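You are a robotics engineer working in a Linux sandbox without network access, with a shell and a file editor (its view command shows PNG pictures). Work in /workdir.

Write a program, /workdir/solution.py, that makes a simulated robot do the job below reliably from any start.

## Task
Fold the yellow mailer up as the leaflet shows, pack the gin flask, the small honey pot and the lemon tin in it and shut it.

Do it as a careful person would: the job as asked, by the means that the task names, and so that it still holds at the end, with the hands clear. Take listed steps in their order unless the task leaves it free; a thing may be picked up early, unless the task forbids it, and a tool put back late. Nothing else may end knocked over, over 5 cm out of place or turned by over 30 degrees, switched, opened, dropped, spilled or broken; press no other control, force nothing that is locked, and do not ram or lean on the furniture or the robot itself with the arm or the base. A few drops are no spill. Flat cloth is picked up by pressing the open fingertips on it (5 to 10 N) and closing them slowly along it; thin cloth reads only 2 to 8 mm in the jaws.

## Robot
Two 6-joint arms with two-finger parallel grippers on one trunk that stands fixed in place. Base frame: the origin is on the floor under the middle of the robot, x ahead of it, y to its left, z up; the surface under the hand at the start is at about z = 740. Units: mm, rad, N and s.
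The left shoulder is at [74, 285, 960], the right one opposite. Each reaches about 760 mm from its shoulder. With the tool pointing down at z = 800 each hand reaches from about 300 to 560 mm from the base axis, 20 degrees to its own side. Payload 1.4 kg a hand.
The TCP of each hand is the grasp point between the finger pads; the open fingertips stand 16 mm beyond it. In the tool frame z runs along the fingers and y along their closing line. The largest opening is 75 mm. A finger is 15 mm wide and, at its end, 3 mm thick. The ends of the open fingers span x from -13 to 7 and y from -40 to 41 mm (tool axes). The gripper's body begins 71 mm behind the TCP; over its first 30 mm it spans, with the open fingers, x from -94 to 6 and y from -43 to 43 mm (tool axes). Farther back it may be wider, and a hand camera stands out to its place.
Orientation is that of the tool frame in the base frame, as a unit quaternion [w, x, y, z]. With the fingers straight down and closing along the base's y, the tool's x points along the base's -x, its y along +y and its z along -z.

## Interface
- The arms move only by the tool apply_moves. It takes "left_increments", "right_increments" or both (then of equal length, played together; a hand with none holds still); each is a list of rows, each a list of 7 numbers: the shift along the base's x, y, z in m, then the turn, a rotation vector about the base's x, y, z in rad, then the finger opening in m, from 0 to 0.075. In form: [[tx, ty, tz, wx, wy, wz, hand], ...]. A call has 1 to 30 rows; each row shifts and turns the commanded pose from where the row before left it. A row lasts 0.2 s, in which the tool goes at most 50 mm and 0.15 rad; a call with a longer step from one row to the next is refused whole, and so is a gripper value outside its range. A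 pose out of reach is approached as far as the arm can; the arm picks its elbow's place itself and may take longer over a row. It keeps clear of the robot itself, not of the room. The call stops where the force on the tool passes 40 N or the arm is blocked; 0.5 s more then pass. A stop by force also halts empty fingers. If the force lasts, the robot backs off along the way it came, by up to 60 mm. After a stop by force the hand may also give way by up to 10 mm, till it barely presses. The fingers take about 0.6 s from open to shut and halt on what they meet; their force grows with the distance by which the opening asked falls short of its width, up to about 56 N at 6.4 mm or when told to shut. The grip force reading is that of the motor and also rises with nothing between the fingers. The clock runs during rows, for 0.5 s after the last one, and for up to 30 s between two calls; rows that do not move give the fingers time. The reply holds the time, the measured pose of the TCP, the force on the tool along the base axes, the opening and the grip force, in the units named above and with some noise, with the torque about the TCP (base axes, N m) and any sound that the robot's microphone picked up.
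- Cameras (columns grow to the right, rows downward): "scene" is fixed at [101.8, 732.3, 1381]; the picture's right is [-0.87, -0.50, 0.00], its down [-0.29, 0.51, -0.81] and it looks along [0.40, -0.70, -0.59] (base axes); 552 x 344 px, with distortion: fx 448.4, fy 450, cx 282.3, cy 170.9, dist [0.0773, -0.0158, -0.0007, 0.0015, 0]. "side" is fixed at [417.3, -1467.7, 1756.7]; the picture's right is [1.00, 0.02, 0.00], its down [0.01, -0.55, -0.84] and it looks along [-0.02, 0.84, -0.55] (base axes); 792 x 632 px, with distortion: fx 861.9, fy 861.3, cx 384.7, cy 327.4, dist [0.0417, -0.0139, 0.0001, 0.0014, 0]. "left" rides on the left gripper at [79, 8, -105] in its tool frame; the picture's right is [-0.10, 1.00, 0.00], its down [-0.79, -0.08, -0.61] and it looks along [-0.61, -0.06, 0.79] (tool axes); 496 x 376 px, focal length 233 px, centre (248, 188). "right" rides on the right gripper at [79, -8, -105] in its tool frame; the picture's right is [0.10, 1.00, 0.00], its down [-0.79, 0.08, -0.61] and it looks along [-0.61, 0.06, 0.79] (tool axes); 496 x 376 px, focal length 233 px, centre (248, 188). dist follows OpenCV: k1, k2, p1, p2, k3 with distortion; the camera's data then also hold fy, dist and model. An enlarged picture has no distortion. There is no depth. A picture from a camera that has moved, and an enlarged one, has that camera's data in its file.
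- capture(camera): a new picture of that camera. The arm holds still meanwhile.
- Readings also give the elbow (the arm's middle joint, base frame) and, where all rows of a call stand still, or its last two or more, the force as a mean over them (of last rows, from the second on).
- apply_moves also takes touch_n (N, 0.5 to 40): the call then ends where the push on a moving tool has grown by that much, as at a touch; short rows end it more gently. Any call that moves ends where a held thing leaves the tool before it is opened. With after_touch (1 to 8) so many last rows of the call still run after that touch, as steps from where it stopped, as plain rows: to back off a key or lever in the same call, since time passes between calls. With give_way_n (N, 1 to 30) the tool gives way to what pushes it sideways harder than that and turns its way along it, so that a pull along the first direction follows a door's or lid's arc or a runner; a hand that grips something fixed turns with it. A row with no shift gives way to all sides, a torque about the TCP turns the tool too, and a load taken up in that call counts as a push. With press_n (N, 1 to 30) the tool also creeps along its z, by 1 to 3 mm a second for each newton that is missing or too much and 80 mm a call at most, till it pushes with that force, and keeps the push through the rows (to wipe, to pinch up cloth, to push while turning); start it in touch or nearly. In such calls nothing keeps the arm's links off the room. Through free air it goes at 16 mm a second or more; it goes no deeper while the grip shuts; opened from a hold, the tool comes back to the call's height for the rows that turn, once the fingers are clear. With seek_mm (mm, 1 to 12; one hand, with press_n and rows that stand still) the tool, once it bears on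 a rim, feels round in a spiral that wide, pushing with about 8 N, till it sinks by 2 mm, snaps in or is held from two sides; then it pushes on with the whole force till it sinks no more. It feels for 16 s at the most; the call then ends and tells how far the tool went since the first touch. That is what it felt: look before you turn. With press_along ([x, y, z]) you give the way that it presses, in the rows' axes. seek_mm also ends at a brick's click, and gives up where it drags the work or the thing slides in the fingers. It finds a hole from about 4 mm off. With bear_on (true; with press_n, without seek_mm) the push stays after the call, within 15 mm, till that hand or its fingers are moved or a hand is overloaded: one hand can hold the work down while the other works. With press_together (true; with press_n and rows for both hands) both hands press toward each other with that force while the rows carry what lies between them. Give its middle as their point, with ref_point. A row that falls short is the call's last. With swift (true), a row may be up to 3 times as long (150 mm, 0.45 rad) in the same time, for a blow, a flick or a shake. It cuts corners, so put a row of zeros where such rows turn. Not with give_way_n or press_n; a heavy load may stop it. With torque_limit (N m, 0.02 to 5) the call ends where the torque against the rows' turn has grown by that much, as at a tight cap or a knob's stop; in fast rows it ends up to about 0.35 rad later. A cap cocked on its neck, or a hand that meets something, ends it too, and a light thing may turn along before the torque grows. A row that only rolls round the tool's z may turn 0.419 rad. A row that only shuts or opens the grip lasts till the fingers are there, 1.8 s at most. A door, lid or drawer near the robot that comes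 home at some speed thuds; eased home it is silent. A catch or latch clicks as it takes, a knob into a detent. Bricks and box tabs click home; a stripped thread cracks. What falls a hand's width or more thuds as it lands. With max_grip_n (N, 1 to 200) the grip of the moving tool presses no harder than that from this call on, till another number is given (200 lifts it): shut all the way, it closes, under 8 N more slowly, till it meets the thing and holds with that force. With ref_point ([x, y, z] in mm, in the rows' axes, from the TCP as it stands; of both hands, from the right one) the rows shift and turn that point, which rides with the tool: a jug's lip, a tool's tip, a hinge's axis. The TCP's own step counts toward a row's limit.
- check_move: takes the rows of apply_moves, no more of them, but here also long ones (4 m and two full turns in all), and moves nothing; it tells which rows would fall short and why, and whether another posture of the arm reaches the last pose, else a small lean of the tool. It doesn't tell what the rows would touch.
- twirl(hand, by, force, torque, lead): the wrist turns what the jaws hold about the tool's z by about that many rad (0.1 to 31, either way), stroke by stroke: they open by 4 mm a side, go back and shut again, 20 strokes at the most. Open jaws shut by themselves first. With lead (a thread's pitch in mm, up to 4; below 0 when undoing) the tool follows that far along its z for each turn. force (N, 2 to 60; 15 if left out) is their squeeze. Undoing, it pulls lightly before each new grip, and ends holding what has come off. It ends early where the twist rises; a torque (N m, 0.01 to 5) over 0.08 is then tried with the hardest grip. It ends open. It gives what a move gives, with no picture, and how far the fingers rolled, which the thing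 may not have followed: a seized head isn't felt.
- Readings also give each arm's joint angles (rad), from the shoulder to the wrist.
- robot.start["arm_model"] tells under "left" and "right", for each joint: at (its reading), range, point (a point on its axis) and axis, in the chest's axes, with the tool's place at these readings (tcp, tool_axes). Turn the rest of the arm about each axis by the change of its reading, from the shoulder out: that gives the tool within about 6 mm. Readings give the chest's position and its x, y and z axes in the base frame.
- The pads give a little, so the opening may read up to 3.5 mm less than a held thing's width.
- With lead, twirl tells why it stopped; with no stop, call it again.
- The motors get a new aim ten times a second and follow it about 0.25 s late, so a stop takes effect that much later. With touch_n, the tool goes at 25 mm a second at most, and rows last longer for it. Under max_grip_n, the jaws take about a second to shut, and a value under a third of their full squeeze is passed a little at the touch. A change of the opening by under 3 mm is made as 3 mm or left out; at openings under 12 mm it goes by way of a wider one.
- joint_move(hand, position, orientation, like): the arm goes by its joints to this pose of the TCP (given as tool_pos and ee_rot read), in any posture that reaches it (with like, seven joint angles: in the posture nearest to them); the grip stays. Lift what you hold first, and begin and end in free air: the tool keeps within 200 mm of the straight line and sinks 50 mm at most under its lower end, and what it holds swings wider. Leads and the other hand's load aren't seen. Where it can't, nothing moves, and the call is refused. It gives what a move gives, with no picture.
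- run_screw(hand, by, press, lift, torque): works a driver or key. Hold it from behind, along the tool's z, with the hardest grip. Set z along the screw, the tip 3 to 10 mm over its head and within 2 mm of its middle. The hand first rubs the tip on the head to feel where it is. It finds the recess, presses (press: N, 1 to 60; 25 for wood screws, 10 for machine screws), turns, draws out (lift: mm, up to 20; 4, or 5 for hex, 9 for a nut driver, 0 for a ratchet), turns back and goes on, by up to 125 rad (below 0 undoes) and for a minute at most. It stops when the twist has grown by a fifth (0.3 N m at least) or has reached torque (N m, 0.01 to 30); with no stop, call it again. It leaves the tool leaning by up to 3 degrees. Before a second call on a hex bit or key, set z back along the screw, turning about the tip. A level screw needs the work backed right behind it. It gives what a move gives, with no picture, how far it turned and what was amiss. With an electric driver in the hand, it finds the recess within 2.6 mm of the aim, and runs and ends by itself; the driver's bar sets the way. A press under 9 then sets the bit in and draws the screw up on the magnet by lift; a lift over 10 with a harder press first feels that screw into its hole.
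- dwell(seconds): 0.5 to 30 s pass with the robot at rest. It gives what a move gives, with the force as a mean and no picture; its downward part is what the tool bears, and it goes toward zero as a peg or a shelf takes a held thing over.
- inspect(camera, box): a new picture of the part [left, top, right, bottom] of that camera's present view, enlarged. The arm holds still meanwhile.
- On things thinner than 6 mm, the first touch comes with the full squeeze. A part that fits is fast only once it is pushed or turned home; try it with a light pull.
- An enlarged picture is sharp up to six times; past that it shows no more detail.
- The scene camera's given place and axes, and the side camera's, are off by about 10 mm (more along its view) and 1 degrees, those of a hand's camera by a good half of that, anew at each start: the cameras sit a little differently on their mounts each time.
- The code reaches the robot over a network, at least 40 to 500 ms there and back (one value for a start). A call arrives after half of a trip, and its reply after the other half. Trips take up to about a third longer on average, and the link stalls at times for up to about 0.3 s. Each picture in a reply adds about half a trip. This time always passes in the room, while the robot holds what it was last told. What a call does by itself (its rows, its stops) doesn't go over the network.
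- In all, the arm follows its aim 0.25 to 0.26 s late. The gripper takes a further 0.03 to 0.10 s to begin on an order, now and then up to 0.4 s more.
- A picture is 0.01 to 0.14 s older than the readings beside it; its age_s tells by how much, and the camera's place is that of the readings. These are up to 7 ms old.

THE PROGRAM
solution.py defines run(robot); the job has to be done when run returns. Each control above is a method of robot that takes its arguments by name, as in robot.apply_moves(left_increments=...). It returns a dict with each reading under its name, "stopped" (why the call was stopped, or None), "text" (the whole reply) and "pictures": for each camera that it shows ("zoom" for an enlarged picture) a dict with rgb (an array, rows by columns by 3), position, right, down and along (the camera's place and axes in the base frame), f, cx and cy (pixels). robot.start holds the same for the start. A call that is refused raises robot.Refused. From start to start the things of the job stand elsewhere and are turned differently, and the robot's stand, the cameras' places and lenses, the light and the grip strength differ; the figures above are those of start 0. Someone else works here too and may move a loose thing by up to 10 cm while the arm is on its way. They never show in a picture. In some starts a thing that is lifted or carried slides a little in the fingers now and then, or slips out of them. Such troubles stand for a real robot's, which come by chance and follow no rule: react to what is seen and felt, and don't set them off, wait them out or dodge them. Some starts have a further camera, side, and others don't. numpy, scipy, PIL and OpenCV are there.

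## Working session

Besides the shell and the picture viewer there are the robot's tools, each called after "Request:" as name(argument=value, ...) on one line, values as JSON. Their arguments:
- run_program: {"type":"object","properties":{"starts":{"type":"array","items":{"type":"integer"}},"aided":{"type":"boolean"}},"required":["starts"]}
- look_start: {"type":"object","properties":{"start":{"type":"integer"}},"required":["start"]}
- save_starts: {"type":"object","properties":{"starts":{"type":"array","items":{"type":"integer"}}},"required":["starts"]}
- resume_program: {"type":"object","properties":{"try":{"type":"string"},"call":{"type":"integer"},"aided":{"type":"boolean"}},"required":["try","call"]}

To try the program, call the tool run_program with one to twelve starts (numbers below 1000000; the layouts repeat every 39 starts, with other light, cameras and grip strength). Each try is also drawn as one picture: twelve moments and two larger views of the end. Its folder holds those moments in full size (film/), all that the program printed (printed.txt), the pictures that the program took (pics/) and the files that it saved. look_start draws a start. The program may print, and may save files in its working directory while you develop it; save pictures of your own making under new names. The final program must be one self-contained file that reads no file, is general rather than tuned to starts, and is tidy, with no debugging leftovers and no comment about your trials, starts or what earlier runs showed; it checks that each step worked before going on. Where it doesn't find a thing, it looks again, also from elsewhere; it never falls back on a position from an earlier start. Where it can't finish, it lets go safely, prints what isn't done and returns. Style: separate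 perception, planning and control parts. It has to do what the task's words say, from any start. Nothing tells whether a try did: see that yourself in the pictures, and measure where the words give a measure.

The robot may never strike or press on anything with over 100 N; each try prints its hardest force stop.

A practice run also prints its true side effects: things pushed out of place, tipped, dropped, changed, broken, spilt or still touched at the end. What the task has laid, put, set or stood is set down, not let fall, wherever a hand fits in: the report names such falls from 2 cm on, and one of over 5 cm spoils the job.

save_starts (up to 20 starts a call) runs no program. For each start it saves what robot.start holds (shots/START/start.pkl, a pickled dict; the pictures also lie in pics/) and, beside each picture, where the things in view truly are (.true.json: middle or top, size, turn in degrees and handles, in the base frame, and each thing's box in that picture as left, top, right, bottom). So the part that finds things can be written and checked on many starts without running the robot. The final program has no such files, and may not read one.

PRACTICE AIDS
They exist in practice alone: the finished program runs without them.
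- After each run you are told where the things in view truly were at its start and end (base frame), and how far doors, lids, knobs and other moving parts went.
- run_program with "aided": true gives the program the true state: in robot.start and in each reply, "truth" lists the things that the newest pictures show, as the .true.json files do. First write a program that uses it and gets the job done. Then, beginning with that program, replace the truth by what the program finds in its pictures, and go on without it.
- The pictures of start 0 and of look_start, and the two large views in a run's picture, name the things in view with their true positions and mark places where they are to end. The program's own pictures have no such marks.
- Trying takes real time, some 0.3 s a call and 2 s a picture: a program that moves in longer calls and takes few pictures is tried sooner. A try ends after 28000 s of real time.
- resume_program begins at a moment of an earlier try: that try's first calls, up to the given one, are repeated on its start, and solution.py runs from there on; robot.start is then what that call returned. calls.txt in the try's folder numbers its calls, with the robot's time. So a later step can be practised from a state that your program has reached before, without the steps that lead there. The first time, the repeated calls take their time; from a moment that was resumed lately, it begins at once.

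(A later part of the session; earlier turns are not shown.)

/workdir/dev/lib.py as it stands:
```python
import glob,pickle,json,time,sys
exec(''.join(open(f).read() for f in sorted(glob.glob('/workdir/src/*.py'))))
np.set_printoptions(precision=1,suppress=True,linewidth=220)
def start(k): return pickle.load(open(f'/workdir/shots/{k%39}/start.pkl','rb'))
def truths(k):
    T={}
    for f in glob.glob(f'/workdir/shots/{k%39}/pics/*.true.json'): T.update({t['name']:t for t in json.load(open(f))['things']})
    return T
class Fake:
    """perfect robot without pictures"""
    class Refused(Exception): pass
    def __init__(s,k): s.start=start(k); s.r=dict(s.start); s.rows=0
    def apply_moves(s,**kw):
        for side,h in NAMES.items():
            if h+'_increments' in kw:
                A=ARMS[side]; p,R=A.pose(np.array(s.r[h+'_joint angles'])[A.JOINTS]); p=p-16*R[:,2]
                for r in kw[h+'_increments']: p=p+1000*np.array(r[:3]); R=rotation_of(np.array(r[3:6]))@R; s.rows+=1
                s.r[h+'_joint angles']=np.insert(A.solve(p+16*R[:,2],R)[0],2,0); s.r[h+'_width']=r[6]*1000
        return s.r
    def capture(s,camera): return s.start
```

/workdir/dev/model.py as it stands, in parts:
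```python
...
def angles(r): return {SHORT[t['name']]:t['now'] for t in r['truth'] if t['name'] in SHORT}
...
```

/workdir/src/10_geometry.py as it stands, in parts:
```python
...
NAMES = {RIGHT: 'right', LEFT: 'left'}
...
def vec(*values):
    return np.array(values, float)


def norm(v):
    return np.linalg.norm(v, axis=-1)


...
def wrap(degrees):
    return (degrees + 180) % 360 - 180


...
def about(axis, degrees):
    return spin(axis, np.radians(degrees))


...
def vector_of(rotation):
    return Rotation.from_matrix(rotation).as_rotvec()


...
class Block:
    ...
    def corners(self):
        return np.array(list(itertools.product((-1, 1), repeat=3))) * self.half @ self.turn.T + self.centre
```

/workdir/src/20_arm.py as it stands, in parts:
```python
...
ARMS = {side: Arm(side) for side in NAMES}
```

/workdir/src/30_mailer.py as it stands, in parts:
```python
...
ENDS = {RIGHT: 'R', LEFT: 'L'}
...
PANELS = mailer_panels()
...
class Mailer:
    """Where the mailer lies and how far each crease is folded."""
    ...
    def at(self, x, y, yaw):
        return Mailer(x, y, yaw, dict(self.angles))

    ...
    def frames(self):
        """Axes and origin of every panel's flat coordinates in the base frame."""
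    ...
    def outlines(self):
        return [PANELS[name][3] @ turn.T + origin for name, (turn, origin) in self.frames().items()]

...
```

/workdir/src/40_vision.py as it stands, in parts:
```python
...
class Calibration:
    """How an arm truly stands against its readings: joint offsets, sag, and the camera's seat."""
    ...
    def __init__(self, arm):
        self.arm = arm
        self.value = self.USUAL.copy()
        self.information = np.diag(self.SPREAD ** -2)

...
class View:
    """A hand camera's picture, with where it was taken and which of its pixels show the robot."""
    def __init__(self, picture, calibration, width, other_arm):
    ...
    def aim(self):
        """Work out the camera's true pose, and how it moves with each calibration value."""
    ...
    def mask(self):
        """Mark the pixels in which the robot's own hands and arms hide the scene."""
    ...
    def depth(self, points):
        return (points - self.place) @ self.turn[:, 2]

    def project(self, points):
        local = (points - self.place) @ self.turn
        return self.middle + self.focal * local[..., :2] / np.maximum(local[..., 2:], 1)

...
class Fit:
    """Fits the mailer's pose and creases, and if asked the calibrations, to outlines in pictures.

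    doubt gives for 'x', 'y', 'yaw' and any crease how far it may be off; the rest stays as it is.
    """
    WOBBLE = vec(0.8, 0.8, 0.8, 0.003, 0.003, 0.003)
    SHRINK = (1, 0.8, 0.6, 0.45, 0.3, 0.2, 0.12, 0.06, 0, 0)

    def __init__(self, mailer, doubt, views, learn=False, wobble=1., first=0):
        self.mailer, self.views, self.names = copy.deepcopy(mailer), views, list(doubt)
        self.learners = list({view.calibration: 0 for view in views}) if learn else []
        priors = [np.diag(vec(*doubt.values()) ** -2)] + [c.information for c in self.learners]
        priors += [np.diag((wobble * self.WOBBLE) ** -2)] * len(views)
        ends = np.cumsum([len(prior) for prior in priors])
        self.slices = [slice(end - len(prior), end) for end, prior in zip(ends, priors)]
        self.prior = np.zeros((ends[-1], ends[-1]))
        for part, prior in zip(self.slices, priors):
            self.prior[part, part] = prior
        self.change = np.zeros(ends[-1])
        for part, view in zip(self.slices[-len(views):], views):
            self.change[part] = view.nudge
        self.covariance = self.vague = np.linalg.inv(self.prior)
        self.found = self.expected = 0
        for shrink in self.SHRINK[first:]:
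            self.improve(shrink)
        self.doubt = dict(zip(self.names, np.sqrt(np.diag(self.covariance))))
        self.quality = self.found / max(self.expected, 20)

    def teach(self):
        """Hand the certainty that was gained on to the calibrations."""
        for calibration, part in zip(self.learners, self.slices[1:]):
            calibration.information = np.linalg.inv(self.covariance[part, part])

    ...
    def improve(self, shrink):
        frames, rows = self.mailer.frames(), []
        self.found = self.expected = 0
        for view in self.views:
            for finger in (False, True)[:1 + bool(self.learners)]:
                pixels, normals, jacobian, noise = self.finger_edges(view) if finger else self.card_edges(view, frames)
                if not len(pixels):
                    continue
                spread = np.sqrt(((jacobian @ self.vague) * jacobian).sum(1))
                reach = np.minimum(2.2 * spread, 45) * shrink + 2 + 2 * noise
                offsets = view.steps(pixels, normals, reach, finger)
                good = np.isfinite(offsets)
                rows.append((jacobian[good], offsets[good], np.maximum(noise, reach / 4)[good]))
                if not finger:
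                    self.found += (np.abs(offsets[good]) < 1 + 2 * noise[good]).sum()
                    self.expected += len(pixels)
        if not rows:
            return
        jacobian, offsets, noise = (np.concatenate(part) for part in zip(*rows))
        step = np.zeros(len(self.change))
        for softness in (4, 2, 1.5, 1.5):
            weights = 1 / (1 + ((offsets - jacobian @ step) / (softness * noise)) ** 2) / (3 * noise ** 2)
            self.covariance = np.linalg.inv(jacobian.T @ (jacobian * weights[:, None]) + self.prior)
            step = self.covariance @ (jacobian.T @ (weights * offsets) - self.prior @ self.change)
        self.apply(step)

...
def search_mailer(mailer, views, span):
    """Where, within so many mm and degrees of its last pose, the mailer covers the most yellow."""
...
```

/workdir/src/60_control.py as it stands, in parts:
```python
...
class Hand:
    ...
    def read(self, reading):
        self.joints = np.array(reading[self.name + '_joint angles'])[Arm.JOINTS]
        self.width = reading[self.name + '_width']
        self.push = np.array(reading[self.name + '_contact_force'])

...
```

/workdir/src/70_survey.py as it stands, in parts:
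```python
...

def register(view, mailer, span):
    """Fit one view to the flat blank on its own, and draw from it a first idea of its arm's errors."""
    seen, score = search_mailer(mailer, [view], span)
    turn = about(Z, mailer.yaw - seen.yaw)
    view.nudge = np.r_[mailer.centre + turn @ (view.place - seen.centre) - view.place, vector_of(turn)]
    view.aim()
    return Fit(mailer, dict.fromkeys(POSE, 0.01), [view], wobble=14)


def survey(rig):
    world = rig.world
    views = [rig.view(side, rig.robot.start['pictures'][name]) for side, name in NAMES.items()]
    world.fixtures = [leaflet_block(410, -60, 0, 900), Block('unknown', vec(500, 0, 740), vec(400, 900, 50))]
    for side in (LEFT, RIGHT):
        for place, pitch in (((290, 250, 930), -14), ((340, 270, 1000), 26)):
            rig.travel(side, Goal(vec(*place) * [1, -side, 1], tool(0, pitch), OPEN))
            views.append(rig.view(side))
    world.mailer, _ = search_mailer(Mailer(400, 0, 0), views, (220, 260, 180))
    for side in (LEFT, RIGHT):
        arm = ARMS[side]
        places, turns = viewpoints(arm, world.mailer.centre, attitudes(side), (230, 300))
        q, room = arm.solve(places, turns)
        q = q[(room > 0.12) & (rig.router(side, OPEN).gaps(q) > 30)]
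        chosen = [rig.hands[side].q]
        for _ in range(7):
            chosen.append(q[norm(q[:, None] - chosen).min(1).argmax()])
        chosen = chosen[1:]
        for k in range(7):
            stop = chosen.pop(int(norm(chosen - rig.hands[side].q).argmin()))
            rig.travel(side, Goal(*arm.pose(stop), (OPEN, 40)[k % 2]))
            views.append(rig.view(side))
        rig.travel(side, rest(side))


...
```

Request:
run_program(starts=[3,7,12,20,23,33,35,38], aided=true)

```text
start 3: the program ran to its end; ended at 156 s after 47 calls; force stops 0; side effects: none; picture: runs/094_start3/film.png
truly, at the start (base frame, mm): yellow mailer middle [313.0, -54.0, 741.0], turned -86.0 degrees; gin flask middle [350.0, 309.0, 751.0], turned -67.0 degrees; yellow mailer inside top [317.0, -54.0, 743.0], turned -86.0 degrees; small honey pot middle [252.0, -378.0, 756.0], turned 10.0 degrees; lemon tin middle [386.0, -423.0, 749.0], turned 128.0 degrees; yellow mailer left outer wall middle [305.0, 68.0, 741.0], turned to -0.0 degrees (shut 90.0, open 0.0); yellow mailer left front ear middle [224.0, 54.0, 741.0], turned to -0.0 degrees (shut 90.0, open 0.0); yellow mailer front wall middle [230.0, -60.0, 741.0], turned to 0.0 degrees (shut 90.0, open 0.0); yellow mailer left wall top middle [303.0, 100.0, 741.0], turned to 0.0 degrees (shut 90.0, open 0.0); yellow mailer left back ear middle [387.0, 64.0, 741.0], turned to 0.0 degrees (shut 90.0, open 0.0); yellow mailer back wall middle [396.0, -49.0, 741.0], turned to -0.0 degrees (shut 90.0, open 0.0); yellow mailer left inner wall middle [301.0, 132.0, 741.0], turned to 0.0 degrees (shut 90.0, open 0.0); yellow mailer right front ear middle [239.0, -173.0, 741.0], turned to -0.0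 degrees (shut 90.0, open 0.0); yellow mailer right outer wall middle [321.0, -177.0, 741.0], turned to -0.0 degrees (shut 90.0, open 0.0); yellow mailer right inner wall middle [325.0, -241.0, 741.0], turned to 0.0 degrees (shut 90.0, open 0.0); yellow mailer right wall top middle [323.0, -209.0, 741.0], turned to 0.0 degrees (shut 90.0, open 0.0)
truly, at the end (base frame, mm): yellow mailer middle [313.0, -54.0, 741.0], turned -86.0 degrees; gin flask middle [350.0, 309.0, 751.0], turned -67.0 degrees; yellow mailer inside top [317.0, -54.0, 743.0], turned -86.0 degrees; small honey pot middle [252.0, -378.0, 756.0], turned 10.0 degrees; lemon tin middle [386.0, -423.0, 749.0], turned 128.0 degrees; yellow mailer right inner wall middle [325.0, -241.0, 741.0], turned to 0.0 degrees (shut 90.0, open 0.0); yellow mailer right wall top middle [323.0, -209.0, 741.0], turned to 0.0 degrees (shut 90.0, open 0.0); yellow mailer right outer wall middle [321.0, -177.0, 741.0], turned to -0.0 degrees (shut 90.0, open 0.0); yellow mailer right front ear middle [239.0, -173.0, 741.0], turned to -0.0 degrees (shut 90.0, open 0.0); yellow mailer right back ear middle [402.0, -162.0, 741.0], turned to 0.0 degrees (shut 90.0, open 0.0); yellow mailer left inner wall middle [301.0, 132.0, 741.0], turned to 0.0 degrees (shut 90.0, open 0.0); box leaflet middle [573.0, 300.0, 873.0], turned -103.0 degrees; yellow mailer left wall top middle [303.0, 100.0, 741.0], turned to 0.0 degrees (shut 90.0, open 0.0); yellow mailer right lid wing middle [484.0, -147.0, 741.0], turned to 0.0 degrees (shut 90.0, open 0.0); yellow mailer left outer wall middle [305.0, 68.0, 741.0], turned to -0.0 degrees (shut 90.0, open 0.0); yellow mailer left back ear middle [387.0, 64.0, 741.0], turned to 0.0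 degrees (shut 90.0, open 0.0)
truly, parts that move: yellow mailer left outer wall turns from 90 (shut) to 0 (open) degrees: -0 at the start, -0 to -0 on the way, -0 at the end; yellow mailer left front ear turns from 90 (shut) to 0 (open) degrees: -0 at the start, -0 to -0 on the way, -0 at the end; yellow mailer front wall turns from 90 (shut) to 0 (open) degrees: 0 at the start, 0 to 0 on the way, 0 at the end; yellow mailer left wall top turns from 90 (shut) to 0 (open) degrees: 0 at the start, 0 to 0 on the way, 0 at the end; yellow mailer left back ear turns from 90 (shut) to 0 (open) degrees: 0 at the start, 0 to 0 on the way, 0 at the end; yellow mailer back wall turns from 90 (shut) to 0 (open) degrees: -0 at the start, -0 to -0 on the way, -0 at the end; yellow mailer left inner wall turns from 90 (shut) to 0 (open) degrees: 0 at the start, 0 to 0 on the way, 0 at the end; yellow mailer right front ear turns from 90 (shut) to 0 (open) degrees: -0 at the start, -0 to -0 on the way, -0 at the end

start 7: the program ran to its end; ended at 136 s after 45 calls; force stops 0; side effects: none; picture: runs/094_start7/film.png
truly, at the start (base frame, mm): yellow mailer middle [519.0, -76.0, 741.0], turned 147.0 degrees; gin flask middle [466.0, 217.0, 751.0], turned -43.0 degrees; yellow mailer inside top [517.0, -80.0, 743.0], turned 147.0 degrees; small honey pot middle [628.0, -288.0, 756.0], turned 13.0 degrees; lemon tin middle [511.0, -379.0, 749.0], turned 145.0 degrees; yellow mailer tuck flap middle [386.0, -279.0, 741.0], turned to -0.0 degrees (shut 90.0, open 0.0); yellow mailer right inner wall middle [363.0, 26.0, 741.0], turned to 0.0 degrees (shut 90.0, open 0.0); yellow mailer lid middle [429.0, -214.0, 741.0], turned to -0.0 degrees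 (shut 90.0, open 0.0); yellow mailer right wall top middle [389.0, 8.0, 741.0], turned to 0.0 degrees (shut 90.0, open 0.0); yellow mailer right lid wing middle [342.0, -158.0, 741.0], turned to 0.0 degrees (shut 90.0, open 0.0); yellow mailer right outer wall middle [416.0, -9.0, 741.0], turned to -0.0 degrees (shut 90.0, open 0.0); yellow mailer left lid wing middle [515.0, -271.0, 741.0], turned to 0.0 degrees (shut 90.0, open 0.0); yellow mailer right back ear middle [379.0, -83.0, 741.0], turned to 0.0 degrees (shut 90.0, open 0.0); yellow mailer back wall middle [473.0, -146.0, 741.0], turned to -0.0 degrees (shut 90.0, open 0.0); yellow mailer right front ear middle [468.0, 54.0, 741.0], turned to -0.0 degrees (shut 90.0, open 0.0); yellow mailer left back ear middle [569.0, -207.0, 741.0], turned to 0.0 degrees (shut 90.0, open 0.0)
truly, at the end (base frame, mm): yellow mailer middle [519.0, -76.0, 741.0], turned 147.0 degrees; gin flask middle [466.0, 217.0, 751.0], turned -43.0 degrees; yellow mailer inside top [517.0, -80.0, 743.0], turned 147.0 degrees; small honey pot middle [628.0, -288.0, 756.0], turned 13.0 degrees; lemon tin middle [511.0, -379.0, 749.0], turned 145.0 degrees; yellow mailer tuck flap middle [386.0, -279.0, 741.0], turned to -0.0 degrees (shut 90.0, open 0.0); yellow mailer right lid wing middle [342.0, -158.0, 741.0], turned to 0.0 degrees (shut 90.0, open 0.0); yellow mailer lid middle [429.0, -214.0, 741.0], turned to -0.0 degrees (shut 90.0, open 0.0); yellow mailer left lid wing middle [515.0, -271.0, 741.0], turned to 0.0 degrees (shut 90.0, open 0.0); yellow mailer back wall middle [473.0, -146.0, 741.0], turned to -0.0 degrees (shut 90.0, open 0.0); yellow mailer right back ear middle [379.0, -83.0, 741.0], turned to 0.0 degrees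 (shut 90.0, open 0.0); yellow mailer left back ear middle [569.0, -207.0, 741.0], turned to 0.0 degrees (shut 90.0, open 0.0); yellow mailer right inner wall middle [363.0, 26.0, 741.0], turned to 0.0 degrees (shut 90.0, open 0.0); yellow mailer right front ear middle [468.0, 54.0, 741.0], turned to -0.0 degrees (shut 90.0, open 0.0); yellow mailer right wall top middle [389.0, 8.0, 741.0], turned to 0.0 degrees (shut 90.0, open 0.0); yellow mailer right outer wall middle [416.0, -9.0, 741.0], turned to -0.0 degrees (shut 90.0, open 0.0)
truly, parts that move: yellow mailer tuck flap turns from 90 (shut) to 0 (open) degrees: -0 at the start, -0 to -0 on the way, -0 at the end; yellow mailer right inner wall turns from 90 (shut) to 0 (open) degrees: 0 at the start, 0 to 0 on the way, 0 at the end; yellow mailer lid turns from 90 (shut) to 0 (open) degrees: -0 at the start, -0 to -0 on the way, -0 at the end; yellow mailer right wall top turns from 90 (shut) to 0 (open) degrees: 0 at the start, 0 to 0 on the way, 0 at the end; yellow mailer right lid wing turns from 90 (shut) to 0 (open) degrees: 0 at the start, 0 to 0 on the way, 0 at the end; yellow mailer right outer wall turns from 90 (shut) to 0 (open) degrees: -0 at the start, -0 to -0 on the way, -0 at the end; yellow mailer left lid wing turns from 90 (shut) to 0 (open) degrees: 0 at the start, 0 to 0 on the way, 0 at the end; yellow mailer right back ear turns from 90 (shut) to 0 (open) degrees: 0 at the start, 0 to 0 on the way, 0 at the end

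start 12: the program ran to its end; ended at 134 s after 47 calls; force stops 0; side effects: none; picture: runs/094_start12/film.png
truly, at the start (base frame, mm): yellow mailer middle [394.0, 69.0, 741.0], turned -101.0 degrees; gin flask middle [431.0, 491.0, 751.0], turned -18.0 degrees; yellow mailer inside top [398.0, 69.0, 743.0], turned -101.0 degrees; small honey pot middle [466.0, -341.0, 756.0], turned 50.0 degrees; lemon tin middle [426.0, -219.0, 749.0], turned -16.0 degrees; yellow mailer right inner wall middle [360.0, -114.0, 741.0], turned to 0.0 degrees (shut 90.0, open 0.0); yellow mailer right wall top middle [366.0, -83.0, 741.0], turned to 0.0 degrees (shut 90.0, open 0.0); yellow mailer right outer wall middle [372.0, -51.0, 741.0], turned to -0.0 degrees (shut 90.0, open 0.0); yellow mailer right back ear middle [453.0, -57.0, 741.0], turned to 0.0 degrees (shut 90.0, open 0.0); yellow mailer right front ear middle [293.0, -27.0, 741.0], turned to -0.0 degrees (shut 90.0, open 0.0); yellow mailer left front ear middle [335.0, 196.0, 741.0], turned to -0.0 degrees (shut 90.0, open 0.0); yellow mailer front wall middle [313.0, 85.0, 741.0], turned to -0.0 degrees (shut 90.0, open 0.0); yellow mailer left outer wall middle [417.0, 190.0, 741.0], turned to -0.0 degrees (shut 90.0, open 0.0); yellow mailer left wall top middle [423.0, 222.0, 741.0], turned to 0.0 degrees (shut 90.0, open 0.0); yellow mailer right lid wing middle [537.0, -63.0, 741.0], turned to 0.0 degrees (shut 90.0, open 0.0); yellow mailer left inner wall middle [429.0, 253.0, 741.0], turned to 0.0 degrees (shut 90.0, open 0.0)
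truly, at the end (base frame, mm): yellow mailer middle [394.0, 69.0, 741.0], turned -101.0 degrees; gin flask middle [431.0, 491.0, 751.0], turned -18.0 degrees; yellow mailer inside top [398.0, 69.0, 743.0], turned -101.0 degrees; small honey pot middle [466.0, -341.0, 756.0], turned 50.0 degrees; lemon tin middle [426.0, -219.0, 749.0], turned -16.0 degrees; yellow mailer left front ear middle [335.0, 196.0, 741.0], turned to -0.0 degrees (shut 90.0, open 0.0); yellow mailer left inner wall middle [429.0, 253.0, 741.0], turned to 0.0 degrees (shut 90.0, open 0.0); yellow mailer left wall top middle [423.0, 222.0, 741.0], turned to 0.0 degrees (shut 90.0, open 0.0); yellow mailer left outer wall middle [417.0, 190.0, 741.0], turned to -0.0 degrees (shut 90.0, open 0.0); yellow mailer right inner wall middle [360.0, -114.0, 741.0], turned to 0.0 degrees (shut 90.0, open 0.0); yellow mailer front wall middle [313.0, 85.0, 741.0], turned to -0.0 degrees (shut 90.0, open 0.0); yellow mailer right wall top middle [366.0, -83.0, 741.0], turned to 0.0 degrees (shut 90.0, open 0.0); yellow mailer left back ear middle [495.0, 166.0, 741.0], turned to 0.0 degrees (shut 90.0, open 0.0); yellow mailer right outer wall middle [372.0, -51.0, 741.0], turned to -0.0 degrees (shut 90.0, open 0.0); yellow mailer right front ear middle [293.0, -27.0, 741.0], turned to -0.0 degrees (shut 90.0, open 0.0); yellow mailer right back ear middle [453.0, -57.0, 741.0], turned to 0.0 degrees (shut 90.0, open 0.0)
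truly, parts that move: yellow mailer right inner wall turns from 90 (shut) to 0 (open) degrees: 0 at the start, 0 to 0 on the way, 0 at the end; yellow mailer right wall top turns from 90 (shut) to 0 (open) degrees: 0 at the start, 0 to 0 on the way, 0 at the end; yellow mailer right outer wall turns from 90 (shut) to 0 (open) degrees: -0 at the start, -0 to -0 on the way, -0 at the end; yellow mailer right back ear turns from 90 (shut) to 0 (open) degrees: 0 at the start, 0 to 0 on the way, 0 at the end; yellow mailer right front ear turns from 90 (shut) to 0 (open) degrees: -0 at the start, -0 to -0 on the way, -0 at the end; yellow mailer left front ear turns from 90 (shut) to 0 (open) degrees: -0 at the start, -0 to -0 on the way, -0 at the end; yellow mailer front wall turns from 90 (shut) to 0 (open) degrees: -0 at the start, -0 to -0 on the way, -0 at the end; yellow mailer left outer wall turns from 90 (shut) to 0 (open) degrees: -0 at the start, -0 to -0 on the way, -0 at the end

start 20: the program ran to its end; ended at 141 s after 46 calls; force stops 0; side effects: none; picture: runs/094_start20/film.png
truly, at the start (base frame, mm): yellow mailer middle [305.0, -70.0, 741.0], turned -106.0 degrees; gin flask middle [368.0, 192.0, 751.0], turned 66.0 degrees; yellow mailer inside top [308.0, -71.0, 743.0], turned -106.0 degrees; small honey pot middle [380.0, -368.0, 756.0], turned 30.0 degrees; lemon tin middle [291.0, -455.0, 749.0], turned -8.0 degrees; yellow mailer right inner wall middle [252.0, -249.0, 741.0], turned to 0.0 degrees (shut 90.0, open 0.0); yellow mailer right wall top middle [261.0, -218.0, 741.0], turned to 0.0 degrees (shut 90.0, open 0.0); yellow mailer front wall middle [225.0, -46.0, 741.0], turned to 0.0 degrees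 (shut 90.0, open 0.0); yellow mailer right outer wall middle [270.0, -187.0, 741.0], turned to -0.0 degrees (shut 90.0, open 0.0); yellow mailer left front ear middle [258.0, 62.0, 741.0], turned to -0.0 degrees (shut 90.0, open 0.0); yellow mailer right back ear middle [351.0, -202.0, 741.0], turned to 0.0 degrees (shut 90.0, open 0.0); yellow mailer left outer wall middle [339.0, 48.0, 741.0], turned to -0.0 degrees (shut 90.0, open 0.0); yellow mailer left wall top middle [348.0, 79.0, 741.0], turned to 0.0 degrees (shut 90.0, open 0.0); yellow mailer back wall middle [384.0, -93.0, 741.0], turned to -0.0 degrees (shut 90.0, open 0.0); yellow mailer left back ear middle [415.0, 16.0, 741.0], turned to 0.0 degrees (shut 90.0, open 0.0); yellow mailer right front ear middle [194.0, -156.0, 741.0], turned to -0.0 degrees (shut 90.0, open 0.0)
truly, at the end (base frame, mm): yellow mailer middle [305.0, -70.0, 741.0], turned -106.0 degrees; gin flask middle [368.0, 192.0, 751.0], turned 66.0 degrees; yellow mailer inside top [308.0, -71.0, 743.0], turned -106.0 degrees; small honey pot middle [380.0, -368.0, 756.0], turned 30.0 degrees; lemon tin middle [291.0, -455.0, 749.0], turned -8.0 degrees; yellow mailer right inner wall middle [252.0, -249.0, 741.0], turned to 0.0 degrees (shut 90.0, open 0.0); yellow mailer right wall top middle [261.0, -218.0, 741.0], turned to 0.0 degrees (shut 90.0, open 0.0); yellow mailer right back ear middle [351.0, -202.0, 741.0], turned to 0.0 degrees (shut 90.0, open 0.0); yellow mailer right outer wall middle [270.0, -187.0, 741.0], turned to -0.0 degrees (shut 90.0, open 0.0); yellow mailer right lid wing middle [434.0, -215.0, 741.0], turned to 0.0 degrees (shut 90.0, open 0.0); yellow mailer right front ear middle [194.0, -156.0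, 741.0], turned to -0.0 degrees (shut 90.0, open 0.0); yellow mailer left inner wall middle [357.0, 110.0, 741.0], turned to 0.0 degrees (shut 90.0, open 0.0); yellow mailer back wall middle [384.0, -93.0, 741.0], turned to -0.0 degrees (shut 90.0, open 0.0); yellow mailer left wall top middle [348.0, 79.0, 741.0], turned to 0.0 degrees (shut 90.0, open 0.0); yellow mailer lid middle [462.0, -116.0, 741.0], turned to -0.0 degrees (shut 90.0, open 0.0); yellow mailer left front ear middle [258.0, 62.0, 741.0], turned to -0.0 degrees (shut 90.0, open 0.0)
truly, parts that move: yellow mailer right inner wall turns from 90 (shut) to 0 (open) degrees: 0 at the start, 0 to 0 on the way, 0 at the end; yellow mailer right wall top turns from 90 (shut) to 0 (open) degrees: 0 at the start, 0 to 0 on the way, 0 at the end; yellow mailer front wall turns from 90 (shut) to 0 (open) degrees: 0 at the start, 0 to 0 on the way, 0 at the end; yellow mailer right outer wall turns from 90 (shut) to 0 (open) degrees: -0 at the start, -0 to -0 on the way, -0 at the end; yellow mailer left front ear turns from 90 (shut) to 0 (open) degrees: -0 at the start, -0 to -0 on the way, -0 at the end; yellow mailer right back ear turns from 90 (shut) to 0 (open) degrees: 0 at the start, 0 to 0 on the way, 0 at the end; yellow mailer left outer wall turns from 90 (shut) to 0 (open) degrees: -0 at the start, -0 to -0 on the way, -0 at the end; yellow mailer left wall top turns from 90 (shut) to 0 (open) degrees: 0 at the start, 0 to 0 on the way, 0 at the end

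start 23: the program ran to its end; ended at 125 s after 44 calls; force stops 0; side effects: none; picture: runs/094_start23/film.png
truly, at the start (base frame, mm): yellow mailer middle [393.0, -169.0, 741.0], turned 8.0 degrees; gin flask middle [443.0, 370.0, 751.0], turned 154.0 degrees; yellow mailer inside top [392.0, -165.0, 743.0], turned 8.0 degrees; small honey pot middle [570.0, -225.0, 756.0], turned 102.0 degrees; lemon tin middle [413.0, -420.0, 749.0], turned 49.0 degrees; yellow mailer left front ear middle [292.0, -266.0, 741.0], turned to -0.0 degrees (shut 90.0, open 0.0); yellow mailer left outer wall middle [271.0, -186.0, 741.0], turned to -0.0 degrees (shut 90.0, open 0.0); yellow mailer left wall top middle [239.0, -191.0, 741.0], turned to -0.0 degrees (shut 90.0, open 0.0); yellow mailer front wall middle [404.0, -251.0, 741.0], turned to 0.0 degrees (shut 90.0, open 0.0); yellow mailer left inner wall middle [208.0, -195.0, 741.0], turned to -0.0 degrees (shut 90.0, open 0.0); yellow mailer left back ear middle [269.0, -104.0, 741.0], turned to 0.0 degrees (shut 90.0, open 0.0); yellow mailer left lid wing middle [267.0, -20.0, 741.0], turned to 0.0 degrees (shut 90.0, open 0.0); yellow mailer tuck flap middle [358.0, 71.0, 741.0], turned to -0.0 degrees (shut 90.0, open 0.0); yellow mailer back wall middle [381.0, -87.0, 741.0], turned to -0.0 degrees (shut 90.0, open 0.0); yellow mailer lid middle [369.0, -6.0, 741.0], turned to -0.0 degrees (shut 90.0, open 0.0); yellow mailer right front ear middle [517.0, -234.0, 741.0], turned to -0.0 degrees (shut 90.0, open 0.0)
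truly, at the end (base frame, mm): yellow mailer middle [393.0, -169.0, 741.0], turned 8.0 degrees; gin flask middle [443.0, 370.0, 751.0], turned 154.0 degrees; yellow mailer inside top [392.0, -165.0, 743.0], turned 8.0 degrees; small honey pot middle [570.0, -225.0, 756.0], turned 102.0 degrees; lemon tin middle [413.0, -420.0, 749.0], turned 49.0 degrees; yellow mailer left front ear middle [292.0, -266.0, 741.0], turned to -0.0 degrees (shut 90.0, open 0.0); yellow mailer front wall middle [404.0, -251.0, 741.0], turned to 0.0 degrees (shut 90.0, open 0.0); yellow mailer left outer wall middle [271.0, -186.0, 741.0], turned to -0.0 degrees (shut 90.0, open 0.0); yellow mailer left wall top middle [239.0, -191.0, 741.0], turned to -0.0 degrees (shut 90.0, open 0.0); yellow mailer left inner wall middle [208.0, -195.0, 741.0], turned to -0.0 degrees (shut 90.0, open 0.0); yellow mailer left back ear middle [269.0, -104.0, 741.0], turned to 0.0 degrees (shut 90.0, open 0.0); yellow mailer right front ear middle [517.0, -234.0, 741.0], turned to -0.0 degrees (shut 90.0, open 0.0); yellow mailer back wall middle [381.0, -87.0, 741.0], turned to -0.0 degrees (shut 90.0, open 0.0); yellow mailer tuck flap middle [358.0, 71.0, 741.0], turned to -0.0 degrees (shut 90.0, open 0.0); yellow mailer right outer wall middle [514.0, -152.0, 741.0], turned to -0.0 degrees (shut 90.0, open 0.0); box leaflet middle [620.0, 264.0, 873.0], turned -94.0 degrees
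truly, parts that move: yellow mailer left front ear turns from 90 (shut) to 0 (open) degrees: -0 at the start, -0 to -0 on the way, -0 at the end; yellow mailer left outer wall turns from 90 (shut) to 0 (open) degrees: -0 at the start, -0 to -0 on the way, -0 at the end; yellow mailer left wall top turns from 90 (shut) to 0 (open) degrees: -0 at the start, -0 to -0 on the way, -0 at the end; yellow mailer front wall turns from 90 (shut) to 0 (open) degrees: 0 at the start, 0 to 0 on the way, 0 at the end; yellow mailer left inner wall turns from 90 (shut) to 0 (open) degrees: -0 at the start, -0 to -0 on the way, -0 at the end; yellow mailer left back ear turns from 90 (shut) to 0 (open) degrees: 0 at the start, 0 to 0 on the way, 0 at the end; yellow mailer left lid wing turns from 90 (shut) to 0 (open) degrees: 0 at the start, 0 to 0 on the way, 0 at the end; yellow mailer tuck flap turns from 90 (shut) to 0 (open) degrees: -0 at the start, -0 to -0 on the way, -0 at the end

start 33: the program ran to its end; ended at 126 s after 44 calls; force stops 0; side effects: none; picture: runs/094_start33/film.png
truly, at the start (base frame, mm): yellow mailer middle [462.0, -87.0, 741.0], turned 148.0 degrees; gin flask middle [257.0, 235.0, 751.0], turned 114.0 degrees; yellow mailer inside top [460.0, -90.0, 743.0], turned 148.0 degrees; small honey pot middle [286.0, -316.0, 756.0], turned 137.0 degrees; lemon tin middle [291.0, -419.0, 749.0], turned 38.0 degrees; yellow mailer right inner wall middle [304.0, 13.0, 741.0], turned to 0.0 degrees (shut 90.0, open 0.0); yellow mailer right wall top middle [331.0, -4.0, 741.0], turned to 0.0 degrees (shut 90.0, open 0.0); yellow mailer right outer wall middle [359.0, -21.0, 741.0], turned to -0.0 degrees (shut 90.0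, open 0.0); yellow mailer right back ear middle [323.0, -95.0, 741.0], turned to 0.0 degrees (shut 90.0, open 0.0); yellow mailer right front ear middle [410.0, 43.0, 741.0], turned to -0.0 degrees (shut 90.0, open 0.0); yellow mailer tuck flap middle [333.0, -291.0, 741.0], turned to -0.0 degrees (shut 90.0, open 0.0); yellow mailer lid middle [375.0, -226.0, 741.0], turned to -0.0 degrees (shut 90.0, open 0.0); yellow mailer right lid wing middle [287.0, -171.0, 741.0], turned to 0.0 degrees (shut 90.0, open 0.0); yellow mailer back wall middle [418.0, -157.0, 741.0], turned to -0.0 degrees (shut 90.0, open 0.0); yellow mailer left lid wing middle [462.0, -281.0, 741.0], turned to 0.0 degrees (shut 90.0, open 0.0); yellow mailer front wall middle [506.0, -17.0, 741.0], turned to 0.0 degrees (shut 90.0, open 0.0)
truly, at the end (base frame, mm): yellow mailer middle [462.0, -87.0, 741.0], turned 148.0 degrees; gin flask middle [257.0, 235.0, 751.0], turned 114.0 degrees; yellow mailer inside top [460.0, -90.0, 743.0], turned 148.0 degrees; small honey pot middle [286.0, -316.0, 756.0], turned 137.0 degrees; lemon tin middle [291.0, -419.0, 749.0], turned 38.0 degrees; yellow mailer tuck flap middle [333.0, -291.0, 741.0], turned to -0.0 degrees (shut 90.0, open 0.0); yellow mailer lid middle [375.0, -226.0, 741.0], turned to -0.0 degrees (shut 90.0, open 0.0); yellow mailer right lid wing middle [287.0, -171.0, 741.0], turned to 0.0 degrees (shut 90.0, open 0.0); yellow mailer left lid wing middle [462.0, -281.0, 741.0], turned to 0.0 degrees (shut 90.0, open 0.0); yellow mailer back wall middle [418.0, -157.0, 741.0], turned to -0.0 degrees (shut 90.0, open 0.0); yellow mailer right back ear middle [323.0, -95.0, 741.0], turned to 0.0 degrees (shut 90.0, open 0.0);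 box leaflet middle [576.0, 345.0, 873.0], turned -88.0 degrees; yellow mailer left back ear middle [515.0, -216.0, 741.0], turned to 0.0 degrees (shut 90.0, open 0.0); yellow mailer right front ear middle [410.0, 43.0, 741.0], turned to -0.0 degrees (shut 90.0, open 0.0); yellow mailer right outer wall middle [359.0, -21.0, 741.0], turned to -0.0 degrees (shut 90.0, open 0.0); yellow mailer right inner wall middle [304.0, 13.0, 741.0], turned to 0.0 degrees (shut 90.0, open 0.0)
truly, parts that move: yellow mailer right inner wall turns from 90 (shut) to 0 (open) degrees: 0 at the start, 0 to 0 on the way, 0 at the end; yellow mailer right wall top turns from 90 (shut) to 0 (open) degrees: 0 at the start, 0 to 0 on the way, 0 at the end; yellow mailer right outer wall turns from 90 (shut) to 0 (open) degrees: -0 at the start, -0 to -0 on the way, -0 at the end; yellow mailer right back ear turns from 90 (shut) to 0 (open) degrees: 0 at the start, 0 to 0 on the way, 0 at the end; yellow mailer right front ear turns from 90 (shut) to 0 (open) degrees: -0 at the start, -0 to -0 on the way, -0 at the end; yellow mailer tuck flap turns from 90 (shut) to 0 (open) degrees: -0 at the start, -0 to -0 on the way, -0 at the end; yellow mailer lid turns from 90 (shut) to 0 (open) degrees: -0 at the start, -0 to -0 on the way, -0 at the end; yellow mailer right lid wing turns from 90 (shut) to 0 (open) degrees: 0 at the start, 0 to 0 on the way, 0 at the end

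start 35: the program ran to its end; ended at 102 s after 40 calls; force stops 0; side effects: none; picture: runs/094_start35/film.png
truly, at the start (base frame, mm): yellow mailer middle [234.0, -167.0, 742.0], turned -88.0 degrees; gin flask middle [378.0, 203.0, 751.0], turned -49.0 degrees; yellow mailer inside top [238.0, -167.0, 743.0], turned -88.0 degrees; small honey pot middle [451.0, -296.0, 757.0], turned 111.0 degrees; lemon tin middle [462.0, -382.0, 749.0], turned -125.0 degrees; yellow mailer right back ear middle [320.0, -277.0, 742.0], turned to -0.0 degrees (shut 90.0, open 0.0); yellow mailer left wall top middle [229.0, -12.0, 742.0], turned to -0.0 degrees (shut 90.0, open 0.0); yellow mailer left inner wall middle [228.0, 20.0, 742.0], turned to -0.0 degrees (shut 90.0, open 0.0); yellow mailer left back ear middle [312.0, -50.0, 742.0], turned to 0.0 degrees (shut 90.0, open 0.0); yellow mailer left outer wall middle [230.0, -44.0, 742.0], turned to -0.0 degrees (shut 90.0, open 0.0); yellow mailer right wall top middle [240.0, -321.0, 742.0], turned to -0.0 degrees (shut 90.0, open 0.0); yellow mailer right outer wall middle [239.0, -289.0, 742.0], turned to -0.0 degrees (shut 90.0, open 0.0); yellow mailer right inner wall middle [241.0, -353.0, 742.0], turned to -0.0 degrees (shut 90.0, open 0.0); yellow mailer right lid wing middle [403.0, -264.0, 742.0], turned to -0.0 degrees (shut 90.0, open 0.0); yellow mailer left lid wing middle [396.0, -58.0, 742.0], turned to 0.0 degrees (shut 90.0, open 0.0); yellow mailer left front ear middle [149.0, -56.0, 741.0], turned to 0.0 degrees (shut 90.0, open 0.0)
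truly, at the end (base frame, mm): yellow mailer middle [234.0, -167.0, 742.0], turned -88.0 degrees; gin flask middle [378.0, 203.0, 751.0], turned -49.0 degrees; yellow mailer inside top [238.0, -167.0, 743.0], turned -88.0 degrees; small honey pot middle [451.0, -296.0, 757.0], turned 111.0 degrees; lemon tin middle [462.0, -382.0, 749.0], turned -125.0 degrees; yellow mailer right back ear middle [320.0, -277.0, 742.0], turned to -0.0 degrees (shut 90.0, open 0.0); yellow mailer right outer wall middle [239.0, -289.0, 742.0], turned to -0.0 degrees (shut 90.0, open 0.0); yellow mailer right wall top middle [240.0, -321.0, 742.0], turned to -0.0 degrees (shut 90.0, open 0.0); yellow mailer right lid wing middle [403.0, -264.0, 742.0], turned to -0.0 degrees (shut 90.0, open 0.0); yellow mailer right inner wall middle [241.0, -353.0, 742.0], turned to -0.0 degrees (shut 90.0, open 0.0); yellow mailer back wall middle [318.0, -164.0, 742.0], turned to 0.0 degrees (shut 90.0, open 0.0); yellow mailer lid middle [399.0, -161.0, 742.0], turned to -0.0 degrees (shut 90.0, open 0.0); yellow mailer right front ear middle [157.0, -283.0, 741.0], turned to 0.0 degrees (shut 90.0, open 0.0); box leaflet middle [575.0, 280.0, 873.0], turned -91.0 degrees; yellow mailer front wall middle [152.0, -170.0, 741.0], turned to 0.0 degrees (shut 90.0, open 0.0); yellow mailer tuck flap middle [476.0, -158.0, 741.0], turned to 0.0 degrees (shut 90.0, open 0.0)
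truly, parts that move: yellow mailer right back ear turns from 90 (shut) to 0 (open) degrees: -0 at the start, -0 to -0 on the way, -0 at the end; yellow mailer left wall top turns from 90 (shut) to 0 (open) degrees: -0 at the start, -0 to -0 on the way, -0 at the end; yellow mailer left inner wall turns from 90 (shut) to 0 (open) degrees: -0 at the start, -0 to -0 on the way, -0 at the end; yellow mailer left back ear turns from 90 (shut) to 0 (open) degrees: 0 at the start, 0 to 0 on the way, 0 at the end; yellow mailer left outer wall turns from 90 (shut) to 0 (open) degrees: -0 at the start, -0 to -0 on the way, -0 at the end; yellow mailer right wall top turns from 90 (shut) to 0 (open) degrees: -0 at the start, -0 to -0 on the way, -0 at the end; yellow mailer right outer wall turns from 90 (shut) to 0 (open) degrees: -0 at the start, -0 to -0 on the way, -0 at the end; yellow mailer right inner wall turns from 90 (shut) to 0 (open) degrees: -0 at the start, -0 to -0 on the way, -0 at the end

start 38: the program ran to its end; ended at 153 s after 50 calls; force stops 0; side effects: none; picture: runs/094_start38/film.png
truly, at the start (base frame, mm): yellow mailer middle [339.0, 33.0, 741.0], turned -86.0 degrees; gin flask middle [399.0, 345.0, 751.0], turned 65.0 degrees; yellow mailer inside top [343.0, 34.0, 743.0], turned -86.0 degrees; small honey pot middle [262.0, -262.0, 756.0], turned -39.0 degrees; lemon tin middle [561.0, -165.0, 749.0], turned 61.0 degrees; yellow mailer right inner wall middle [353.0, -153.0, 741.0], turned to 0.0 degrees (shut 90.0, open 0.0); yellow mailer left wall top middle [328.0, 188.0, 741.0], turned to 0.0 degrees (shut 90.0, open 0.0); yellow mailer left outer wall middle [331.0, 156.0, 741.0], turned to -0.0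 degrees (shut 90.0, open 0.0); yellow mailer left inner wall middle [326.0, 220.0, 741.0], turned to 0.0 degrees (shut 90.0, open 0.0); yellow mailer right wall top middle [350.0, -121.0, 741.0], turned to 0.0 degrees (shut 90.0, open 0.0); yellow mailer left back ear middle [413.0, 152.0, 741.0], turned to 0.0 degrees (shut 90.0, open 0.0); yellow mailer right outer wall middle [348.0, -89.0, 741.0], turned to -0.0 degrees (shut 90.0, open 0.0); yellow mailer left front ear middle [250.0, 141.0, 741.0], turned to -0.0 degrees (shut 90.0, open 0.0); yellow mailer right front ear middle [266.0, -86.0, 741.0], turned to -0.0 degrees (shut 90.0, open 0.0); yellow mailer right back ear middle [429.0, -74.0, 741.0], turned to 0.0 degrees (shut 90.0, open 0.0); yellow mailer left lid wing middle [497.0, 148.0, 741.0], turned to 0.0 degrees (shut 90.0, open 0.0)
truly, at the end (base frame, mm): yellow mailer middle [339.0, 33.0, 741.0], turned -86.0 degrees; gin flask middle [399.0, 345.0, 751.0], turned 65.0 degrees; yellow mailer inside top [343.0, 34.0, 743.0], turned -86.0 degrees; small honey pot middle [262.0, -262.0, 756.0], turned -39.0 degrees; lemon tin middle [561.0, -165.0, 749.0], turned 61.0 degrees; yellow mailer left inner wall middle [326.0, 220.0, 741.0], turned to 0.0 degrees (shut 90.0, open 0.0); yellow mailer left wall top middle [328.0, 188.0, 741.0], turned to 0.0 degrees (shut 90.0, open 0.0); yellow mailer left outer wall middle [331.0, 156.0, 741.0], turned to -0.0 degrees (shut 90.0, open 0.0); yellow mailer right inner wall middle [353.0, -153.0, 741.0], turned to 0.0 degrees (shut 90.0, open 0.0); yellow mailer left front ear middle [250.0, 141.0, 741.0], turned to -0.0 degrees (shut 90.0, open 0.0); yellow mailer left back ear middle [413.0, 152.0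, 741.0], turned to 0.0 degrees (shut 90.0, open 0.0); yellow mailer right wall top middle [350.0, -121.0, 741.0], turned to 0.0 degrees (shut 90.0, open 0.0); yellow mailer right outer wall middle [348.0, -89.0, 741.0], turned to -0.0 degrees (shut 90.0, open 0.0); yellow mailer right front ear middle [266.0, -86.0, 741.0], turned to -0.0 degrees (shut 90.0, open 0.0); yellow mailer left lid wing middle [497.0, 148.0, 741.0], turned to 0.0 degrees (shut 90.0, open 0.0); yellow mailer right back ear middle [429.0, -74.0, 741.0], turned to 0.0 degrees (shut 90.0, open 0.0)
truly, parts that move: yellow mailer right inner wall turns from 90 (shut) to 0 (open) degrees: 0 at the start, 0 to 0 on the way, 0 at the end; yellow mailer left wall top turns from 90 (shut) to 0 (open) degrees: 0 at the start, 0 to 0 on the way, 0 at the end; yellow mailer left outer wall turns from 90 (shut) to 0 (open) degrees: -0 at the start, -0 to -0 on the way, -0 at the end; yellow mailer left inner wall turns from 90 (shut) to 0 (open) degrees: 0 at the start, 0 to 0 on the way, 0 at the end; yellow mailer right wall top turns from 90 (shut) to 0 (open) degrees: 0 at the start, 0 to 0 on the way, 0 at the end; yellow mailer left back ear turns from 90 (shut) to 0 (open) degrees: 0 at the start, 0 to 0 on the way, 0 at the end; yellow mailer right outer wall turns from 90 (shut) to 0 (open) degrees: -0 at the start, -0 to -0 on the way, -0 at the end; yellow mailer left front ear turns from 90 (shut) to 0 (open) degrees: -0 at the start, -0 to -0 on the way, -0 at the end
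```

```bash
cd /workdir && cat runs/094*/log.txt | tr '\n' ' '; python3 - <<'E'
s=open('src/40_vision.py').read()
s=s.replace("""    def __init__(self, mailer, doubt, views, learn=False, wobble=1., first=0):
        self.mailer, self.views, self.names = copy.deepcopy(mailer), views, list(doubt)
""","""    def __init__(self, mailer, doubt, views, learn=False, wobble=1., first=0):
        self.mailer, self.views, self.names = copy.deepcopy(mailer), views, list(doubt)
        self.kinds = [False] * (mailer is not None) + [True] * learn
""")
s=s.replace("        frames, rows = self.mailer.frames(), []\n","        frames, rows = self.mailer and self.mailer.frames(), []\n")
s=s.replace("for finger in (False, True)[:1 + bool(self.learners)]:","for finger in self.kinds:")
s+='''
def register(view, mailer):
    """Shift one view's camera until it sees the flat blank where it is; tells how well that went."""
    view.nudge = np.zeros(6)
    view.aim()
    seen, _ = search_mailer(mailer, [view], (55, 55, 10))
    turn = about(Z, mailer.yaw - seen.yaw)
    view.nudge = np.r_[mailer.centre + turn @ (view.place - seen.centre) - view.place, vector_of(turn)]
    view.aim()
    fit = Fit(mailer, {}, [view], wobble=14)
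    return fit.quality if fit.found > 50 else 0


def calibrate(mailer, views):
    """Calibrate both arms on the flat blank; gives the blank's pose, or None if too few views fit it."""
    Fit(None, {}, views[:4], learn=True)
    for view in views:
        view.aim()
        view.mask()
    good = [view for view in views if register(view, mailer) > 0.55]
    for strict in (False, True):
        if min(sum(view.calibration.arm is arm for view in good) for arm in ARMS.values()) < 4:
            return None
        fit = Fit(mailer, dict(x=30, y=30, yaw=5), good, learn=True, first=7)
        mailer = fit.mailer
        if not strict:
            good = [view for view in good if norm(view.nudge / Fit.WOBBLE) < 8]
    fit.teach()
    for view in views:
        view.nudge *= view in good
        view.aim()
    return mailer

'''
s=s.replace("SHRINK = (1, 0.8, 0.6, 0.45, 0.3, 0.2, 0.12, 0.06, 0, 0)","SHRINK = (1, 0.8, 0.6, 0.45, 0.3, 0.2, 0.12, 0.06, 0.03, 0, 0)")
open('src/40_vision.py','w').write(s)
s=open('src/70_survey.py').read()
a=s.index('def register'); b=s.index('def survey')
open('src/70_survey.py','w').write(s[:a]+s[b:])
E
cat >> dev/lib.py <<'E'
exec(open('/workdir/dev/truth.py').read())
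def load(run):
    D=pickle.load(open(glob.glob(f'/workdir/runs/{run}*/data.pkl')[0],'rb')); C={s:Calibration(ARMS[s]) for s in NAMES}
    return D,C,[View(v['pic'],C[v['side']],v['width'],v['other']) for v in D['views']]
E
cat > dev/truth.py <<'E'
LONG={'front':'front wall','back':'back wall','lid':'lid','tuck':'tuck flap'}
for _s,_k in ENDS.items():
    _n=NAMES[_s]; LONG.update({'front ear'+_k:_n+' front ear','back ear'+_k:_n+' back ear','outer'+_k:_n+' outer wall','top'+_k:_n+' wall top','inner'+_k:_n+' inner wall','wing'+_k:_n+' lid wing'})
SHORT={'yellow mailer '+v:k for k,v in LONG.items()}
TN={'flask':'gin flask','pot':'small honey pot','tin':'lemon tin'}
def true_mailer(T,flat=False):
    m=T['yellow mailer']; M=Mailer(*m['centre'][:2],m['yaw']); M.angles.update({SHORT[n]:t['now'] for n,t in T.items() if n in SHORT})
    if flat:
        a=np.array([complex(*PANELS[SHORT[n]][1][:2]) for n in T if n in SHORT]+[0]); b=np.array([complex(*t['pivot'][:2]) for n,t in T.items() if n in SHORT]+[complex(M.x,M.y)])
        r=((b-b.mean())*(a-a.mean()).conj()).sum(); r/=abs(r); c=b.mean()-r*a.mean(); return M.at(c.real,c.imag,np.degrees(np.angle(r)))
    return M
def draw(v,M,k=1.5,blocks=(),col=(0,0,255)):
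    im=cv2.resize((255*(v.rgb[:,:,::-1]/255)**.8).astype('u1'),None,fx=k,fy=k,interpolation=cv2.INTER_CUBIC)
    L=lambda P,c:v.depth(P).min()>10 and cv2.polylines(im,[(((v.project(P)+.5)*k-.5)*16).astype('i4')],True,c,1,cv2.LINE_AA,4)
    for P in (M.outlines() if M else []): L(P,col)
    for b in blocks:
        c=b.corners()
        for f in([0,1,3,2],[4,5,7,6],[0,1,5,4],[2,3,7,6]): L(c[f],(255,0,0))
    cv2.drawContours(im,cv2.findContours(cv2.resize((v.seen<.5).astype('u1'),None,fx=k,fy=k),cv2.RETR_LIST,cv2.CHAIN_APPROX_NONE)[0],-1,(0,200,0),1); return im
def sheet(ims,n=3,f='/workdir/v/a.png'):
    L=list(ims)+[0*ims[0]]*(-len(ims)%n); cv2.imwrite(f,np.vstack([np.hstack(L[i:i+n]) for i in range(0,len(L),n)]))
E
cat > /tmp/a.py <<'E'
exec(open('/workdir/dev/lib.py').read())
for k in(3,7,12,20,23,33,35,38):
    D,C,V=load(f'094_start{k}/'); t=time.time(); T=true_mailer(D['views'][-1]['truth'],True)
    M,_=search_mailer(Mailer(400,0,0),V[:6],(220,260,180)); M=calibrate(M,V)
    N=np.array([v.nudge for v in V]); g=N.any(1)
    print(k,''.join('.#'[int(a)] for a in g),vec(M.x-T.x,M.y-T.y,wrap(M.yaw-T.yaw)),N[g].std(0)*[1,1,1,57,57,57],round(time.time()-t,1))
    for c in C.values(): print('    ',np.degrees(c.value[:6]),c.value[6:10]*1000,c.value[10:13],np.degrees(c.value[13:]))
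print(np.sqrt(np.diag(np.linalg.inv(c.information)))*np.r_[[57]*6,[1000]*4,1,1,1,57,57,57])
E
python3 /tmp/a.py
```

```text
END calls 47 cpu 1 END calls 46 cpu 1 END calls 44 cpu 1 END calls 47 cpu 1 END calls 44 cpu 1 END calls 40 cpu 1 END calls 50 cpu 1 END calls 45 cpu 1 Traceback (most recent call last):
  File "/tmp/a.py", line 3, in <module>
    D,C,V=load(f'094_start{k}/'); t=time.time(); T=true_mailer(D['views'][-1]['truth'],True)
          ~~~~^^^^^^^^^^^^^^^^^^
  File "<string>", line 23, in load
IndexError: list index out of range
```

```bash
cd /workdir && sed -i "s#runs/{run}\*/data.pkl#runs/{run}/data.pkl#" dev/lib.py && python3 /tmp/a.py
```

```text
Traceback (most recent call last):
  File "/tmp/a.py", line 6, in <module>
    print(k,''.join('.#'[int(a)] for a in g),vec(M.x-T.x,M.y-T.y,wrap(M.yaw-T.yaw)),N[g].std(0)*[1,1,1,57,57,57],round(time.time()-t,1))
                                                 ^^^
AttributeError: 'NoneType' object has no attribute 'x'
```

```bash
cd /workdir && cat > /tmp/b.py <<'E'
exec(open('/workdir/dev/lib.py').read())
D,C,V=load('094_start3'); T=true_mailer(D['views'][-1]['truth'],True)
M,_=search_mailer(Mailer(400,0,0),V[:6],(220,260,180)); Fit(None,{},V[:4],learn=True); print(M.x,M.y,M.yaw,[c.value[10:] for c in C.values()])
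for v in V: v.aim(); v.mask()
print([round(register(v,M),2) for v in V])
sheet([draw(v,M,.8) for v in V[2:14]],4)
E
python3 /tmp/b.py
```

```text
314.9642993337479 -47.473218573386674 -87.97300289647798 [array([-4.6,  1.2,  9.1,  0. , -0. , -0. ]), array([-7.1,  3.4,  4.6,  0. ,  0. , -0. ])]
[0, np.float64(0.6), 0, 0, np.float64(0.47), 0, np.float64(0.46), np.float64(0.65), 0, np.float64(0.46), np.float64(0.37), np.float64(0.35), np.float64(0.51), np.float64(0.37), np.float64(0.38), np.float64(0.36), 0, np.float64(0.27), 0, 0]
```

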